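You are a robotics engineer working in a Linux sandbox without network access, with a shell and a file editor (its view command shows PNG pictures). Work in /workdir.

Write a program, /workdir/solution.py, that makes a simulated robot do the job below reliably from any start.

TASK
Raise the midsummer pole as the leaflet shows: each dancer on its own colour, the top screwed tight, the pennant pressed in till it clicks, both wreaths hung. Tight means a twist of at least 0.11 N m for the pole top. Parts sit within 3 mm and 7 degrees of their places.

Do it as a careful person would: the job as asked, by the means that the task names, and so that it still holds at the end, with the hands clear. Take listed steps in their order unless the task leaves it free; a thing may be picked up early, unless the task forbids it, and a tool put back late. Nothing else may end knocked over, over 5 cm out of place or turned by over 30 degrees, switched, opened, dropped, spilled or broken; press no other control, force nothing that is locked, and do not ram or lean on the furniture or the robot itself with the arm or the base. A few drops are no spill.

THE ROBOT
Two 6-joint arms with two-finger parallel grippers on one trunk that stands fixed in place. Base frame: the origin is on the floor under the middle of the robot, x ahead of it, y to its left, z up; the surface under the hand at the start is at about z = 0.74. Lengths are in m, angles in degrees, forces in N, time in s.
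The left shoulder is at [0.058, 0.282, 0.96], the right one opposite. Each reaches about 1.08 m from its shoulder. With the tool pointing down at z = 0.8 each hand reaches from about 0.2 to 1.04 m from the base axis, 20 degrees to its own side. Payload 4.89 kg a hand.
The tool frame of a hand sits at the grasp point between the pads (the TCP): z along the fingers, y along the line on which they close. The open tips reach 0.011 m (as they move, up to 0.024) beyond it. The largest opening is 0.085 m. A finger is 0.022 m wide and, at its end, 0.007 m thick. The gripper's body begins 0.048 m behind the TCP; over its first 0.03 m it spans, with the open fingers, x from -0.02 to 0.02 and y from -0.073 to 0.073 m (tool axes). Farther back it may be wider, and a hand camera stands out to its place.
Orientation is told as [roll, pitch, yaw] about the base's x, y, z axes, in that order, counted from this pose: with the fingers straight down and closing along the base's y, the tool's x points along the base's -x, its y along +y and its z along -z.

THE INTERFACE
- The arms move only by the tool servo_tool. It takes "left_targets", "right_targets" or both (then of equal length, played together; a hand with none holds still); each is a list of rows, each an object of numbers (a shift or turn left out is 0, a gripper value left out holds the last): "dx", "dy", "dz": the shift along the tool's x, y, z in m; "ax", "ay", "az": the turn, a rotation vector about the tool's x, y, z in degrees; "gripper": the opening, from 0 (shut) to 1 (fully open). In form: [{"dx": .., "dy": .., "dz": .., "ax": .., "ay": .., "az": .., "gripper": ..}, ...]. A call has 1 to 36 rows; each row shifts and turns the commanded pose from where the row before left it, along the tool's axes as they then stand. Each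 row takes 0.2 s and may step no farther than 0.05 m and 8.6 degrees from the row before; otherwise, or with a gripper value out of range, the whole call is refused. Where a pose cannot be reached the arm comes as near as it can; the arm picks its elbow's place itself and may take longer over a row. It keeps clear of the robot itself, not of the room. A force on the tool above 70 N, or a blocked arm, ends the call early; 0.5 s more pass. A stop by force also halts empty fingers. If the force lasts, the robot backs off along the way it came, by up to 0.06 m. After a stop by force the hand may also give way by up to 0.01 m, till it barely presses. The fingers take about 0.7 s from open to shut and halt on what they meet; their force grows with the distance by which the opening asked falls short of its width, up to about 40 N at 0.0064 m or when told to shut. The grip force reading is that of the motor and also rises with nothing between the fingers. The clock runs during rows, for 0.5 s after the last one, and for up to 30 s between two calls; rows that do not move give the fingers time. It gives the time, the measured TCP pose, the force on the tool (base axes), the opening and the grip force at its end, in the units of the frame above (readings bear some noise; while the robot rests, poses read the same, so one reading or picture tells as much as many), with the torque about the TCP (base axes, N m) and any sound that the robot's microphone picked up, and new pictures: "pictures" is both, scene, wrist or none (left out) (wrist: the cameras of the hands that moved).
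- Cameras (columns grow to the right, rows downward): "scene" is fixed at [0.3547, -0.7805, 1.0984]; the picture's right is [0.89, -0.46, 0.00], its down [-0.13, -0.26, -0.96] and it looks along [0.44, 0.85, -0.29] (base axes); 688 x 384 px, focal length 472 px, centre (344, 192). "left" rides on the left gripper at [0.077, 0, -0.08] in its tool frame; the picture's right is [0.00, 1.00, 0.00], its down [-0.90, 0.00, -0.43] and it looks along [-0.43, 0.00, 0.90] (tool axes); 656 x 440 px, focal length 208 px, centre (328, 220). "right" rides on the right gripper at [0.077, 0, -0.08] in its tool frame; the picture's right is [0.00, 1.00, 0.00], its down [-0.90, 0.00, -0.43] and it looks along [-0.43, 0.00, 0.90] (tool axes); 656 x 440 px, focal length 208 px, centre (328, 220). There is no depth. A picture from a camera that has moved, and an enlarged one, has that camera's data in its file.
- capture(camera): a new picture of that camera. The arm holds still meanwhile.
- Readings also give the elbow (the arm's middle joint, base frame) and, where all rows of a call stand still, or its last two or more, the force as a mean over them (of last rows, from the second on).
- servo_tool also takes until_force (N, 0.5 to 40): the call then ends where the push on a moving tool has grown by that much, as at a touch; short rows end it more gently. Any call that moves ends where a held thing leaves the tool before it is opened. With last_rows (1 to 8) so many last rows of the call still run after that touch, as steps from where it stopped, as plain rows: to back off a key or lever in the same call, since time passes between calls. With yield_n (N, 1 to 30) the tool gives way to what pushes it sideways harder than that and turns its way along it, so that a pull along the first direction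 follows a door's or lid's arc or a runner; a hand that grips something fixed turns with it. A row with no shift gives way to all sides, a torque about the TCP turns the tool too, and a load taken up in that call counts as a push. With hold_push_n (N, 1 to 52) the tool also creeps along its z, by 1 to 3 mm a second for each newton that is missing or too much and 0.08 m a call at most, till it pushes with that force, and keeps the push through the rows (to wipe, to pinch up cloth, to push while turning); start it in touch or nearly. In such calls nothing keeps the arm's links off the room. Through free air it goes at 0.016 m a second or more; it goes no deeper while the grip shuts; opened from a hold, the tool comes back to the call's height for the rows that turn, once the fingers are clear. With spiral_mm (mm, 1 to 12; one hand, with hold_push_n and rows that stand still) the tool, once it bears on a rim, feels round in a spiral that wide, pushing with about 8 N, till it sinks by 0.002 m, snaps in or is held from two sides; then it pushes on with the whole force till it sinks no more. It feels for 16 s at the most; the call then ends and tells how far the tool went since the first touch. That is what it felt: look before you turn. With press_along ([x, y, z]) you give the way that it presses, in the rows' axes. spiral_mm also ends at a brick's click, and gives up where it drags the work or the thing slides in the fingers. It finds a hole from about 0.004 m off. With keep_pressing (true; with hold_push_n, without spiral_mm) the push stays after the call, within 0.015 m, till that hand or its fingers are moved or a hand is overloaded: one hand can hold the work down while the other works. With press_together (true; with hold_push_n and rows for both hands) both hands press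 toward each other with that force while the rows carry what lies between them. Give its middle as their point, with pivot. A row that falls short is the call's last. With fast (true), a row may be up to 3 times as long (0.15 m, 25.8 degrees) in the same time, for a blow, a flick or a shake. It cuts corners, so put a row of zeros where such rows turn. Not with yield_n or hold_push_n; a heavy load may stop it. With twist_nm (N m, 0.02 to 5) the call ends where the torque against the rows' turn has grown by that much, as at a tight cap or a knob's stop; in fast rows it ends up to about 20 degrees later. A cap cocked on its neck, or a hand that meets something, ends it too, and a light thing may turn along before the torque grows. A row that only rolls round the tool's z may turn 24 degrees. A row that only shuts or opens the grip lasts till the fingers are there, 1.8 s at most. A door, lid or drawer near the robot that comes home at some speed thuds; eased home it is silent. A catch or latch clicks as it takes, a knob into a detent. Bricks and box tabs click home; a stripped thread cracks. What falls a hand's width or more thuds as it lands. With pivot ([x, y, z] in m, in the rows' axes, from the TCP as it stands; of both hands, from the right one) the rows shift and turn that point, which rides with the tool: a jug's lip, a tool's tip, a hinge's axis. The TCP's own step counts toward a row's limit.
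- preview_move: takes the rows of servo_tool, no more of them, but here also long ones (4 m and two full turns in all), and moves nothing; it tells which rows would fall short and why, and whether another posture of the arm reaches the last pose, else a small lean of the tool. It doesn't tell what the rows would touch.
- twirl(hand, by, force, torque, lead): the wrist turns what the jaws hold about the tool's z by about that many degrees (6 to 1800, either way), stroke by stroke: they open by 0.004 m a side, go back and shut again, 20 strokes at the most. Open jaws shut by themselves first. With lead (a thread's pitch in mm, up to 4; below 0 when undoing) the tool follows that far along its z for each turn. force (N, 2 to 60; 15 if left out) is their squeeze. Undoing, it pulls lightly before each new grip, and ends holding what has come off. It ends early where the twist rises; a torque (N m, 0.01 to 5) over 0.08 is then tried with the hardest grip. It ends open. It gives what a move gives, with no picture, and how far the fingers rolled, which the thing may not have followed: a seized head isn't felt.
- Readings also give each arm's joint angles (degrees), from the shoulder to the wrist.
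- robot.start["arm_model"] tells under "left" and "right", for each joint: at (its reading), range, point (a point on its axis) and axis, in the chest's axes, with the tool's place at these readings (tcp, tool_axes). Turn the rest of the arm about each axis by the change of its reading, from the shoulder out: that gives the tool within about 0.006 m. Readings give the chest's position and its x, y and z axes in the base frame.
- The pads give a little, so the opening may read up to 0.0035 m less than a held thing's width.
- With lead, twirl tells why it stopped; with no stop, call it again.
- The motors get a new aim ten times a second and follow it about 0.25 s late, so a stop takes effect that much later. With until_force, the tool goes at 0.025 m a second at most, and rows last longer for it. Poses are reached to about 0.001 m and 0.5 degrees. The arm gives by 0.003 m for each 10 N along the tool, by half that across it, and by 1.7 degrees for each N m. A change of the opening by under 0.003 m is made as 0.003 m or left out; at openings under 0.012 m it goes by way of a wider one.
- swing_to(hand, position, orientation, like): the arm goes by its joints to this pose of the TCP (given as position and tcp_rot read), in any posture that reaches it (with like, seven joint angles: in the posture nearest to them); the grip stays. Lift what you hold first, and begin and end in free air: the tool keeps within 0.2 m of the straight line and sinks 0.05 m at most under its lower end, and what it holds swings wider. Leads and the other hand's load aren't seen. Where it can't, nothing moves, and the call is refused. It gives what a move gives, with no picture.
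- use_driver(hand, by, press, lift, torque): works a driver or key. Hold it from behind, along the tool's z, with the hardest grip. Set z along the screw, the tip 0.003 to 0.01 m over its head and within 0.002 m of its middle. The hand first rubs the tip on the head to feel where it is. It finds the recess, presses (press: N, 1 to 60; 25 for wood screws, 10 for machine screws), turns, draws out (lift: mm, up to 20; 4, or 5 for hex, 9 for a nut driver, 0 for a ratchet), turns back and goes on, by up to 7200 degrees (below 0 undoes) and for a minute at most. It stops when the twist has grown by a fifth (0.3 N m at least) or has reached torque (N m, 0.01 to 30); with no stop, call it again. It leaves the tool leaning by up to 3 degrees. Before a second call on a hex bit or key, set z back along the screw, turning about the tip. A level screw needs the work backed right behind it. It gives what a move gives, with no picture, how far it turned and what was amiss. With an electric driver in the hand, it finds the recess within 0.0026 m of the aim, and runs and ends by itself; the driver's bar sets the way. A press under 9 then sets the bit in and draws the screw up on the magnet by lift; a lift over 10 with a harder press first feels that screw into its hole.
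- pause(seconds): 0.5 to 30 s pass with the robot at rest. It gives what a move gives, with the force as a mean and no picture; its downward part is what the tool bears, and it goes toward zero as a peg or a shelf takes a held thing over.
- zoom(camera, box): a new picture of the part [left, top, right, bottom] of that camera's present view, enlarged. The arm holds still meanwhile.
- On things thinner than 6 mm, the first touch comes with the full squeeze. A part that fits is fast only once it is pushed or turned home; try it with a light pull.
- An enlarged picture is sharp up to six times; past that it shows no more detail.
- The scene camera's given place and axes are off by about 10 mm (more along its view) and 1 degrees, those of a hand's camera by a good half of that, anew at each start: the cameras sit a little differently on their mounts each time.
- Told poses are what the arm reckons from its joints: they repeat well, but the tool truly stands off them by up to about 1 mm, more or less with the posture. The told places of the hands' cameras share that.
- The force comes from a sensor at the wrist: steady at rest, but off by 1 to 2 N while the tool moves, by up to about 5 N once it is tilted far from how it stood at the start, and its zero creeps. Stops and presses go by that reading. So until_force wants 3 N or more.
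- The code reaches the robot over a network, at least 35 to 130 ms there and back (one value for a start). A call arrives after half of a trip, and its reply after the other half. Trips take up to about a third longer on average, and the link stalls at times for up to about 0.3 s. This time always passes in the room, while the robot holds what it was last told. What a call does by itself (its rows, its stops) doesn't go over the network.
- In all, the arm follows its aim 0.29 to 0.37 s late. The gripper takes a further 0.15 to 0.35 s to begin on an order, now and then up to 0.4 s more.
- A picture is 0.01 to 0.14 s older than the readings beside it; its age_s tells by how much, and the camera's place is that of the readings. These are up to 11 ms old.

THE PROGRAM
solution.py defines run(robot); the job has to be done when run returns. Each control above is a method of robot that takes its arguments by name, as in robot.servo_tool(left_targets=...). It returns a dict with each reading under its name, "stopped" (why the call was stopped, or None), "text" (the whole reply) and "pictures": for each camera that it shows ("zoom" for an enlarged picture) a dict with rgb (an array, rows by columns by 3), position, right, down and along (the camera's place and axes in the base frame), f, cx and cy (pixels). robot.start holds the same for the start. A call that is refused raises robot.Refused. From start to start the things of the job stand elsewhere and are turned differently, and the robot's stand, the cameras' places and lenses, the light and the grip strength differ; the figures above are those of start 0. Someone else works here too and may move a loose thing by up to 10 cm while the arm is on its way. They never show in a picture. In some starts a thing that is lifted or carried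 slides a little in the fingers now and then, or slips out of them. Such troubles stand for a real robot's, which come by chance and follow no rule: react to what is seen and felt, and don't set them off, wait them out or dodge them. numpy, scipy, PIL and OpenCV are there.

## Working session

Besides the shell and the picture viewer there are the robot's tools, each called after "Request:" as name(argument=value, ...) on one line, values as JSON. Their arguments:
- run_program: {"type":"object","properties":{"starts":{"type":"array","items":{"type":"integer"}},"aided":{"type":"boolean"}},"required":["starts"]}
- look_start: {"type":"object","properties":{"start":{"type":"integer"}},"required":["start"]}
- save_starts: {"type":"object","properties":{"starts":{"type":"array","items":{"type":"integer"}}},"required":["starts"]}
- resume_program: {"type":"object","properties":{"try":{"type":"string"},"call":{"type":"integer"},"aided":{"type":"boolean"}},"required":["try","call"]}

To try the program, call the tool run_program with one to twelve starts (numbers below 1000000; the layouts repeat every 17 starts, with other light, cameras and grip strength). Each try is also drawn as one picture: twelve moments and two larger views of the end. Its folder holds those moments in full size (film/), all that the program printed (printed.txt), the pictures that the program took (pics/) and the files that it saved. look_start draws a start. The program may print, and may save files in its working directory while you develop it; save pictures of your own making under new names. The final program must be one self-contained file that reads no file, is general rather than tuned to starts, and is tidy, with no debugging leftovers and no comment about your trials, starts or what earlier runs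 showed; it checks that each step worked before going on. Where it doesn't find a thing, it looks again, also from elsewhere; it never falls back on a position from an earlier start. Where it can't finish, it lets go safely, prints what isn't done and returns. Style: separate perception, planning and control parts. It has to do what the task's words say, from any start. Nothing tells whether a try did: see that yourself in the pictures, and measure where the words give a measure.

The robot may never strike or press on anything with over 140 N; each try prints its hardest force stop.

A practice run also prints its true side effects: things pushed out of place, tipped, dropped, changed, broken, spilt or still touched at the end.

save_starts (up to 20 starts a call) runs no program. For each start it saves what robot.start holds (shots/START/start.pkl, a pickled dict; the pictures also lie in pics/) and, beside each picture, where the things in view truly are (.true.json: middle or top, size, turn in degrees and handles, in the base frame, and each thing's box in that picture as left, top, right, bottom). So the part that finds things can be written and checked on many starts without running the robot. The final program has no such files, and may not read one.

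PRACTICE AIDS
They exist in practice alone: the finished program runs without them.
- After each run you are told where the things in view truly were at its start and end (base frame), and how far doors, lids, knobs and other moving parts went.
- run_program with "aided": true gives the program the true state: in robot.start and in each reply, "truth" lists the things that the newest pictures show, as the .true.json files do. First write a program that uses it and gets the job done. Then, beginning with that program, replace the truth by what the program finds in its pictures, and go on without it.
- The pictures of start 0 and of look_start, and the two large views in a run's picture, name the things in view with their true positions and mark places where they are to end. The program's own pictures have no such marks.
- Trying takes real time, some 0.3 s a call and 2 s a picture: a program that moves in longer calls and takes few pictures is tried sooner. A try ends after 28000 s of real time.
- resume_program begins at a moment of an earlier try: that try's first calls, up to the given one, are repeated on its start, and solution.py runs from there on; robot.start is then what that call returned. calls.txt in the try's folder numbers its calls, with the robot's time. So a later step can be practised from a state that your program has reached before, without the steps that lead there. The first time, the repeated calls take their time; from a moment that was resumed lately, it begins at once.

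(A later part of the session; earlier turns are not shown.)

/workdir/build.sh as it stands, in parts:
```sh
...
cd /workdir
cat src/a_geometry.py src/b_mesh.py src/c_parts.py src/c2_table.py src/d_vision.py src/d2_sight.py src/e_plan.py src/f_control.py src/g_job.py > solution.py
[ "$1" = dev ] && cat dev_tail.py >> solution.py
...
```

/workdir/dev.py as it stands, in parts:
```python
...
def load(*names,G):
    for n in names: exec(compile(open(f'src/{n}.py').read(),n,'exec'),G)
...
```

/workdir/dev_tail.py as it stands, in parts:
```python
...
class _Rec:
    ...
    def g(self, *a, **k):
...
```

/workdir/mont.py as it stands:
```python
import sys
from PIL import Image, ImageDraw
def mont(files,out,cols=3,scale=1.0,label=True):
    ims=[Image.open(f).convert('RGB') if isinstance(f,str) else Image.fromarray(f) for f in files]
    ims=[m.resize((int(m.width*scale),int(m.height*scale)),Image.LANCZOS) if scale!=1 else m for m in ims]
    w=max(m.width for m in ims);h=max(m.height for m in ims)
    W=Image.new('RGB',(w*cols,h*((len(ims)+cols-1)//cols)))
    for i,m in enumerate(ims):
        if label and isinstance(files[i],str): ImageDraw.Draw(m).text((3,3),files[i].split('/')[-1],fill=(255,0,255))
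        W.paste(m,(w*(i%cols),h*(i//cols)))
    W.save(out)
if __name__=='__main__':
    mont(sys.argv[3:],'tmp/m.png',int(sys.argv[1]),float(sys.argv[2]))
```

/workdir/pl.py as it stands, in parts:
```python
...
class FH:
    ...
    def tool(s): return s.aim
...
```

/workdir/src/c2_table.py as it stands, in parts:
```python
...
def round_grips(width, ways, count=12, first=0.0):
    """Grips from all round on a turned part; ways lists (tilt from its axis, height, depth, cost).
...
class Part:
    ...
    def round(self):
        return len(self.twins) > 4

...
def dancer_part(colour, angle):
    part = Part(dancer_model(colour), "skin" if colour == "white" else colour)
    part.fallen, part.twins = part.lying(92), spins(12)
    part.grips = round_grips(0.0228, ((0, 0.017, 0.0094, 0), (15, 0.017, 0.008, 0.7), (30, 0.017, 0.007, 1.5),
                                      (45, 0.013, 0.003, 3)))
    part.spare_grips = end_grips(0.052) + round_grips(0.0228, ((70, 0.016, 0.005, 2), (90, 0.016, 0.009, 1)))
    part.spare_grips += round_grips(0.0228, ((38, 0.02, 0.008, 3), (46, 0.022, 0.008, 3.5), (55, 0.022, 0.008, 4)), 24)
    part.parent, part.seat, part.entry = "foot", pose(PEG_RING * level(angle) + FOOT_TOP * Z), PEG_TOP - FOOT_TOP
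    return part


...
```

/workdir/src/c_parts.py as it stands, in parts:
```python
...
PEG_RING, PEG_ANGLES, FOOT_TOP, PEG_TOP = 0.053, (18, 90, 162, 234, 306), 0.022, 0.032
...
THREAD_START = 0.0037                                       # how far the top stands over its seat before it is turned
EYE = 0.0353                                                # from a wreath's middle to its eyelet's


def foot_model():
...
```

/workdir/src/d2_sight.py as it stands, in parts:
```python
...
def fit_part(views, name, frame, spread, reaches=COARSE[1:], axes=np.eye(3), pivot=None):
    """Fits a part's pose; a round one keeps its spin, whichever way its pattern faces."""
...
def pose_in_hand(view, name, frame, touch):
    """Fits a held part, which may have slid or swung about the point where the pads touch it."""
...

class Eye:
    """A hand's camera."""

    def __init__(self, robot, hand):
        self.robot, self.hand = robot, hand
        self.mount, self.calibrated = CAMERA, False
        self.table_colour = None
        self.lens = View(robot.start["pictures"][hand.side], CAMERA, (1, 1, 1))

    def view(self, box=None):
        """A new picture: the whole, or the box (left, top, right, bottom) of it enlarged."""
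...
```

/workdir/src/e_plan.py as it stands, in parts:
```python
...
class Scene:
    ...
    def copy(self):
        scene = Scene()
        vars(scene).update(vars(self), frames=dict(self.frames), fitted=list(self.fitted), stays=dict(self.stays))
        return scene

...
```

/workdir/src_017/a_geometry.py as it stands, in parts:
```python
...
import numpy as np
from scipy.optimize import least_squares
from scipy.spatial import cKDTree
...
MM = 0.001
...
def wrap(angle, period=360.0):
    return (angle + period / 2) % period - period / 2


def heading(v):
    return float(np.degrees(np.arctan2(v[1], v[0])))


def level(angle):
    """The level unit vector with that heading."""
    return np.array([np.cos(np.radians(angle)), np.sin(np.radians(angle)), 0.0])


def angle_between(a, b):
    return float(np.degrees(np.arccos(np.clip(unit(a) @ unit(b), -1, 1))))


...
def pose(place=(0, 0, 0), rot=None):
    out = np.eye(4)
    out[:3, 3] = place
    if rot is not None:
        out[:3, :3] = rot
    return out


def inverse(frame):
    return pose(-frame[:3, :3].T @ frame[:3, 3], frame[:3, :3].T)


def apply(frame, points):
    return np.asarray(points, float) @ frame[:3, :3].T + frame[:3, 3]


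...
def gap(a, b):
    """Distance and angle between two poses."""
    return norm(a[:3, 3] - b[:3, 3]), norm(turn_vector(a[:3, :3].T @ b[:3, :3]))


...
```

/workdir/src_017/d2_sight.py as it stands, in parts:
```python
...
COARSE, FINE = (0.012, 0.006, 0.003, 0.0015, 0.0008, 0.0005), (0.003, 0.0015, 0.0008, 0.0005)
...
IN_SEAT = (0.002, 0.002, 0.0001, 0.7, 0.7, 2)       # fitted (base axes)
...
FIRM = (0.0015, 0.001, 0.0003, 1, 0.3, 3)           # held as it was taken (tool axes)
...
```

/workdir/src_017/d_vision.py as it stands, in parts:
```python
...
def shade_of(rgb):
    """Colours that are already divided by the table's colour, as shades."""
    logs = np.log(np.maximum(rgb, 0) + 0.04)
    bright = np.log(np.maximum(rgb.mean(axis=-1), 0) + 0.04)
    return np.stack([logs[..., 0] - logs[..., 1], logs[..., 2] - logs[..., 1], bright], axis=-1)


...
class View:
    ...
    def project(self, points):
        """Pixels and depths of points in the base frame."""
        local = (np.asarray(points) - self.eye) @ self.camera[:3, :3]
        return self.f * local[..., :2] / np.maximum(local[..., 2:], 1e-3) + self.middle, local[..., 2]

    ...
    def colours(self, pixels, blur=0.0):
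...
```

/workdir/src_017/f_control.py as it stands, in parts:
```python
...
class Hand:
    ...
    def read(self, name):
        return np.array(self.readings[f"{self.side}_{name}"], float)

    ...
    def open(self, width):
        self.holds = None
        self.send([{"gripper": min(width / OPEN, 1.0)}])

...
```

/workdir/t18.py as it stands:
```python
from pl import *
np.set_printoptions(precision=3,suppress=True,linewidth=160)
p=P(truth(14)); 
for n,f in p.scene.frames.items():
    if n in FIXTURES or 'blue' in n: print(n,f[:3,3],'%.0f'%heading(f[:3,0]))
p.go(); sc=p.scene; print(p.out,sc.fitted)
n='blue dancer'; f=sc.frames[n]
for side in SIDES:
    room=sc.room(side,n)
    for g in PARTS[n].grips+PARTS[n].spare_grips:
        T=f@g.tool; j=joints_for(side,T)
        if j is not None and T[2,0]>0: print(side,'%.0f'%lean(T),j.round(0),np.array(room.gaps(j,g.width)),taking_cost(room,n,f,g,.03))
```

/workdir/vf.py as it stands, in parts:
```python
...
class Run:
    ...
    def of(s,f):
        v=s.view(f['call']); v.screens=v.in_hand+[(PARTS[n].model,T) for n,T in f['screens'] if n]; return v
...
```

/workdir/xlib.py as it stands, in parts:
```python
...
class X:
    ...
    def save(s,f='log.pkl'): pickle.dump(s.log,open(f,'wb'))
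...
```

```bash
cd /workdir; python - <<'E'
import pickle
d=pickle.load(open('shots/14/start.pkl','rb'))
print([j['range'] for j in d['arm_model']['right']['joints']] if 'joints' in d['arm_model']['right'] else d['arm_model']['right'].keys())
def sub(f,a,b,n=1):
    s=open(f).read(); assert s.count(a)>=1,(f,a); open(f,'w').write(s.replace(a,b,n))
sub('src/c2_table.py','''    part.parent, part.seat, part.entry = "foot", pose(PEG_RING''','''    part.spare_grips += round_grips(0.0178, [(tilt, 0.043, 0.004, 4.5) for tilt in (36, 42, 48, 55, 62)], 24)
    part.parent, part.seat, part.entry = "foot", pose(PEG_RING''')
E
python t18.py | tail -n +6 | cut -c1-200 | head -30
```

```text
dict_keys(['at', 'range', 'point', 'axis', 'slides', 'tcp', 'tool_axes'])
['foot780,-50,-90', '^blue:r6.3w18(42,42)', 'top:r4.0w26(8,86)', 'holdl0.5', 'left:l3.9w56(20,66)'] ['purple dancer', 'blue dancer', 'yellow dancer', 'white dancer', 'red dancer', 'pole', 'crossbar', 
left 15 [-25.  67.  36.  97.  14.  65.] [-0.052  0.028] (inf, 0.0)
left 15 [-23.  73.  21.  83.   9.  36.] [-0.044  0.028] (inf, 0.0)
left 15 [-19.  74.  20.  80.  -5. -18.] [-0.001  0.028] (inf, 0.0)
left 15 [-17.  67.  35.  92. -11. -46.] [-0.002  0.028] (inf, 0.0)
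left 15 [-16.  61.  49. 106. -15. -76.] [-0.012  0.028] (inf, 0.0)
left 15 [ -16.   56.   60.  121.  -14. -107.] [-0.023  0.028] (inf, 0.0)
left 15 [ -17.   54.   67.  132.  -10. -138.] [-0.03   0.028] (inf, 0.0)
left 15 [ -20.   53.   69.  137.   -3. -170.] [-0.027  0.028] (inf, 0.0)
left 15 [-22.  55.  67. 135.   6. 158.] [-0.026  0.028] (inf, 0.0)
left 15 [-24.  57.  60. 126.  12. 127.] [-0.03   0.028] (inf, 0.0)
left 15 [-25.  61.  49. 112.  15.  95.] [-0.05   0.028] (inf, 0.0)
left 30 [-12.  63.  46.  99. -28. -69.] [-0.001  0.027] (inf, 0.0)
left 30 [ -12.   55.   67.  129.  -29. -104.] [-0.001  0.027] (inf, 0.0)
left 30 [ -14.   52.   78.  152.  -21. -138.] [-0.005  0.027] (inf, 0.0)
left 30 [ -19.   52.   82.  163.   -6. -170.] [-0.001  0.027] (inf, 0.0)
left 30 [-24.  53.  78. 159.  12. 159.] [-0.001  0.027] (inf, 0.0)
left 30 [-28.  57.  67. 141.  25. 126.] [-0.006  0.027] (inf, 0.0)
left 30 [-29.  64.  48. 112.  30.  91.] [-0.035  0.027] (inf, 0.0)
left 45 [ -8.  68.  41.  89. -41. -61.] [-0.001  0.025] (inf, 0.0)
left 45 [  -8.   57.   72.  136.  -44. -101.] [-0.001  0.025] (inf, 0.0)
left 45 [ -11.   54.   86.  173.  -32. -141.] [-0.001  0.025] (inf, 0.0)
left 45 [-26.  56.  84. 182.  18. 161.] [-0.001  0.025] (inf, 0.0)
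left 45 [-32.  60.  70. 156.  39. 127.] [-0.001  0.025] (inf, 0.0)
left 45 [-33.  68.  44. 109.  45.  86.] [-0.013  0.025] (inf, 0.0)
left 70 [ -5.  83.  16.  50. -58. -36.] [0.002 0.017] (inf, 0.008)
left 70 [  -7.   67.   84.  210.  -49. -155.] [ 0.002 -0.025] (inf, 0.0)
left 70 [-29.  69.  81. 217.  27. 169.] [-0.001 -0.032] (inf, 0.0)
left 70 [-36.  74.  63. 185.  59. 143.] [-0.001 -0.015] (inf, 0.0)
left 38 [-11.  75.  21.  73. -31. -50.] [-0.001  0.029] (inf, 0.0)
```

```bash
cd /workdir; cat > t19.py <<'E'
from vf import *
rows=[]
for r in ('017_start0','017_start2','017_start4','017_start6'):
    R=Run(r)
    for f in R.fits:
        if 'dancer' in f['name'] and tuple(f['spread'])==IN_SEAT:
            v=R.of(f); F=f['out']; cam=heading(v.eye-F[:3,3])
            a=np.arange(-90,90,1.); z=np.arange(50,36,-.15)*MM
            P=F[:3,3]+np.array([[.0087*level(cam+t)+h*Z for t in a] for h in z])
            rows.append(np.clip(v.colours(v.project(P)[0])*170,0,255).astype(np.uint8))
print(len(rows)); rows+= [rows[0]*0]*(-len(rows)%5)
Image.fromarray(np.vstack([np.hstack(rows[i:i+5]) for i in range(0,len(rows),5)])).resize((1350,int(len(rows)/5*141))).save('tmp/m.png')
E
python t19.py
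```

```text
20
```

View /workdir/tmp/m.png

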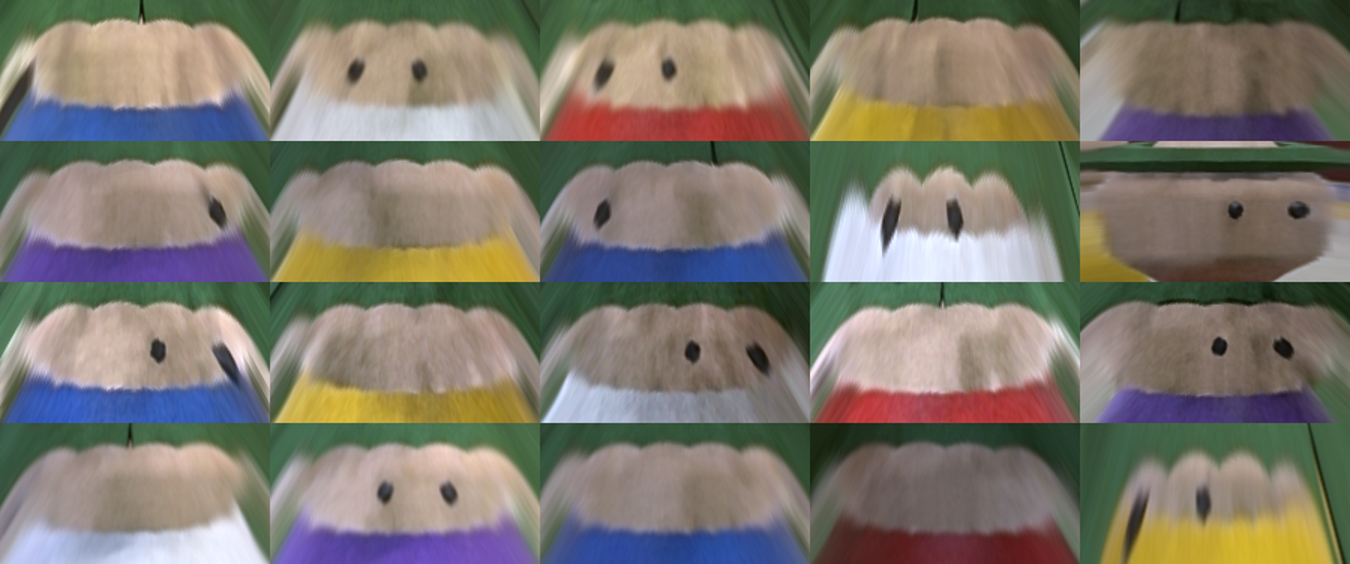

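```bash
cd /workdir; python - <<'E'
def sub(f,a,b,n=1):
    s=open(f).read(); assert s.count(a)>=1,(f,a); open(f,'w').write(s.replace(a,b,n))
sub('src/d2_sight.py','''class Eye:
''','''def facing_of(view, frame):
    """The heading in which a standing dancer looks; None if neither of its eyes is in sight."""
    toward, angles = heading(view.eye - frame[:3, 3]), np.arange(-78, 79)
    band = [frame[:3, 3] + 0.0088 * level(toward + angle) + 0.043 * Z for angle in angles]
    bright = shade_of(view.colours(view.project(band)[0], 1))[:, 2]
    dip = np.maximum(np.minimum(bright[:-24], bright[24:]) - bright[12:-12] - 0.3, 0)
    marks, count = ndimage.label(dip)
    eyes = [np.average(angles[12:-12], weights=dip * (marks == mark)) for mark in range(1, count + 1)
            if dip[marks == mark].sum() > 0.6]
    if len(eyes) == 2 and abs(eyes[1] - eyes[0] - EYES_APART) < 8:
        return toward + np.mean(eyes)
    return toward + eyes[0] + np.sign(eyes[0]) * EYES_APART / 2 if len(eyes) == 1 and abs(eyes[0]) > 15 else None


class Eye:
''')
sub('src/a_geometry.py','from scipy.optimize','from scipy import ndimage\nfrom scipy.optimize')
sub('src/c_parts.py','''to its eyelet's
''','''to its eyelet's
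EYES_APART = 42.5                                           # the angle between a dancer's eyes
''')
E
cat > t19.py <<'E'
from vf import *
for r in ('017_start0','017_start2','017_start4','017_start6','016_start0','016_start2','016_start4','016_start6'):
    R=Run(r); out=[]
    for f in R.fits:
        if 'dancer' in f['name'] and tuple(f['spread'])==IN_SEAT:
            v=R.of(f); F=f['out']; a=facing_of(v,F); out.append(None if a is None else (round(wrap(a-heading(v.eye-F[:3,3]))),round(wrap(a))))
    print(r,out)
    for f in R.fits:
        if f['name']=='top' and tuple(f['spread'])==IN_SEAT and r<'017_9' and r>'017':
            v=R.of(f); v.gloom=.6; o=[]
            for z0 in (.9243,.928):
                F=f['frame'].copy(); F[2,3]=z0; g=fit_part([v],'top',F,(.001,.001,.003,.7,.7,2),pivot=F[:3,3]); o+=['%.1f(%.2f)'%(g.frame[2,3]*1e3,g.support)]
            print('   top',f['call'],'%.1f'%(f['frame'][2,3]*1e3),o,'view %.0f'%angle_between(v.eye-F[:3,3],Z))
E
python t19.py; sed -n '138,170p' runs/017_start2/trace.txt | grep "find\|red" | cut -c1-150; grep -h "dancer" runs/017_start4/printed.txt | head
```

```text
017_start0 [None, (-12, 142), (-25, 127), None, None]
017_start2 [(74, -107), None, (-69, 80), (-15, -170), (33, -178)]
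017_start4 [(36, -173), None, (32, -85), None, (24, -126)]
017_start6 [None, (8, -175), None, None, None]
016_start0 [None, (-30, 121), (-25, 127), None, (-61, 152)]
016_start2 [(72, -108), None, (-70, 110), None, (-16, -171)]
016_start4 [(41, -171), None, (33, -86), None, (26, -127)]
016_start6 [None, (6, -175), None, None, (-60, 84)]
 153  364.6     ~ find foot sup 0.73 sc 0.94 at [740.6 -30.5 756.5] yaw 90 zz 1.00
 153  364.6     ~ find red dancer sup 0.68 sc 0.96 at [736.6 154.6 751.4] yaw -147 zz -0.04
 177  413.1 fit_in red dancer carry(3.4 left w23 c3.0 tilt45 sp16 goal[687 -31 762])
 177  413.1   grasp left red dancer carry(3.4 left w23 c3.0 tilt45 sp16 goal[687 -31 762])
 180  418.9     ~ level red dancer sup 0.96 sc 0.97 at [715.8 141.2 752.3] d [1.1 0.6 -0.0] [-0.0 0.0 0.2]
 183  426.2   lift left red dancer 
```

```bash
cd /workdir; sed -i "s/ and r<'017_9' and r>'017'/ and r>'017'/" t19.py; python t19.py | grep top; cat t15.py | head -40
```

```text
   top 383 928.1 ['926.7(0.64)', '928.2(0.86)'] view 107
   top 397 928.1 ['928.3(0.86)', '928.7(0.89)'] view 22
   top 453 924.4 ['924.3(0.92)', '924.4(0.95)'] view 22
   top 469 924.5 ['925.6(0.87)', '926.0(0.87)'] view 22
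   top 480 924.5 ['925.3(0.89)', '925.6(0.87)'] view 22
   top 492 924.5 ['925.6(0.90)', '925.9(0.88)'] view 22
   top 503 924.5 ['926.0(0.87)', '926.3(0.85)'] view 22
   top 286 928.1 ['927.9(0.86)', '928.7(0.88)'] view 110
   top 300 928.0 ['926.4(0.87)', '927.9(0.93)'] view 25
   top 359 924.3 ['923.7(0.85)', '924.6(0.83)'] view 25
   top 373 924.3 ['924.5(0.89)', '924.8(0.92)'] view 22
   top 392 924.3 ['924.8(0.85)', '926.1(0.84)'] view 17
   top 253 928.0 ['927.9(0.84)', '928.2(0.93)'] view 109
   top 264 928.0 ['927.7(0.90)', '928.4(0.92)'] view 25
   top 318 924.3 ['924.4(0.93)', '924.7(0.93)'] view 25
   top 335 924.2 ['924.7(0.95)', '925.4(0.96)'] view 22
   top 360 924.2 ['924.6(0.83)', '925.7(0.81)'] view 18
from vf import *
ims=[]
for run,c in (('017_start0',261),('016_start0',266),('017_start0',374)):
    R=Run(run); f=R.at(c-1)[-1]; v=R.view(c-1); v.gloom=2; v.screens=v.in_hand[:1]
    r=fit_part([v],'top',f['frame'],FIRM,FINE,v.tool[:3,:3],f['pivot']); print(r.support,r.score)
    best=max((fit([v],PARTS['top'].model,r.frame@l,(1e-5,)*3+(.01,)*3,FINE,spin=40) for l in PARTS['top'].looks),key=merit_of)
    ims.append(show(v,'top',best.frame,.0006,.55))
R=Run('017_start4')
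for f in [f for f in R.fits if f['name']=='top' and 'sup' not in f][:1]:
    v=R.view(f['call']); v.gloom=2; ims.append(show(v,'top',f['out'],.0006,.55))
mont(ims,'tmp/m.png',2,1)
```

```bash
cd /workdir; cat > t20.py <<'E'
from vf import *
for r in sys.argv[1:]:
    R=Run(r)
    for f in R.fits:
        if 'sup' in f: continue
        if r<'017' and f['name']=='pennant': continue
        g=gap(f['frame'],f['out'])
        if g[0]<.0025 and g[1]<4: continue
        v=R.view(f['call']); v.gloom=2; v.screens=v.in_hand[:1]; ax=v.tool[:3,:3]
        firm=fit_part([v],f['name'],f['frame'],FIRM,FINE,ax,f['pivot']); new=pose_in_hand(v,f['name'],f['frame'],apply(inverse(f['frame']),f['pivot']))
        print(r,f['call']+1,f['name'],'was %.1f/%.0f'%(g[0]*1e3,g[1]),'firm %.2f %.2f'%(firm.support,firm.score),'new %.2f %.2f'%(new.support,new.score),((new.frame[:3,3]-f['frame'][:3,3])@ax*1e3).round(1),'%.0f'%gap(new.frame,f['frame'])[1],flush=True)
E
export OMP_NUM_THREADS=1 OPENBLAS_NUM_THREADS=1; python t20.py 017_start{0,2,4,6} > tmp/pa.txt & python t20.py 016_start{0,2,4,6} > tmp/pb.txt; wait; cat tmp/pa.txt tmp/pb.txt
```

```text
017_start0 261 top was 8.3/10 firm 0.81 0.87 new 0.81 0.87 [-0.6  0.1 -0.1] 0
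017_start0 273 top was 3.4/3 firm 0.13 0.75 new 1.00 0.87 [-1.3  0.3 -2.5] 3
016_start0 201 left wreath was 2.7/3 firm 0.56 0.91 new 0.99 0.94 [ 0.3  0.  -2.7] 3
016_start2 199 right wreath was 5.2/3 firm 0.43 0.84 new 0.58 0.86 [ 2.5 -1.4 -4.4] 3
```

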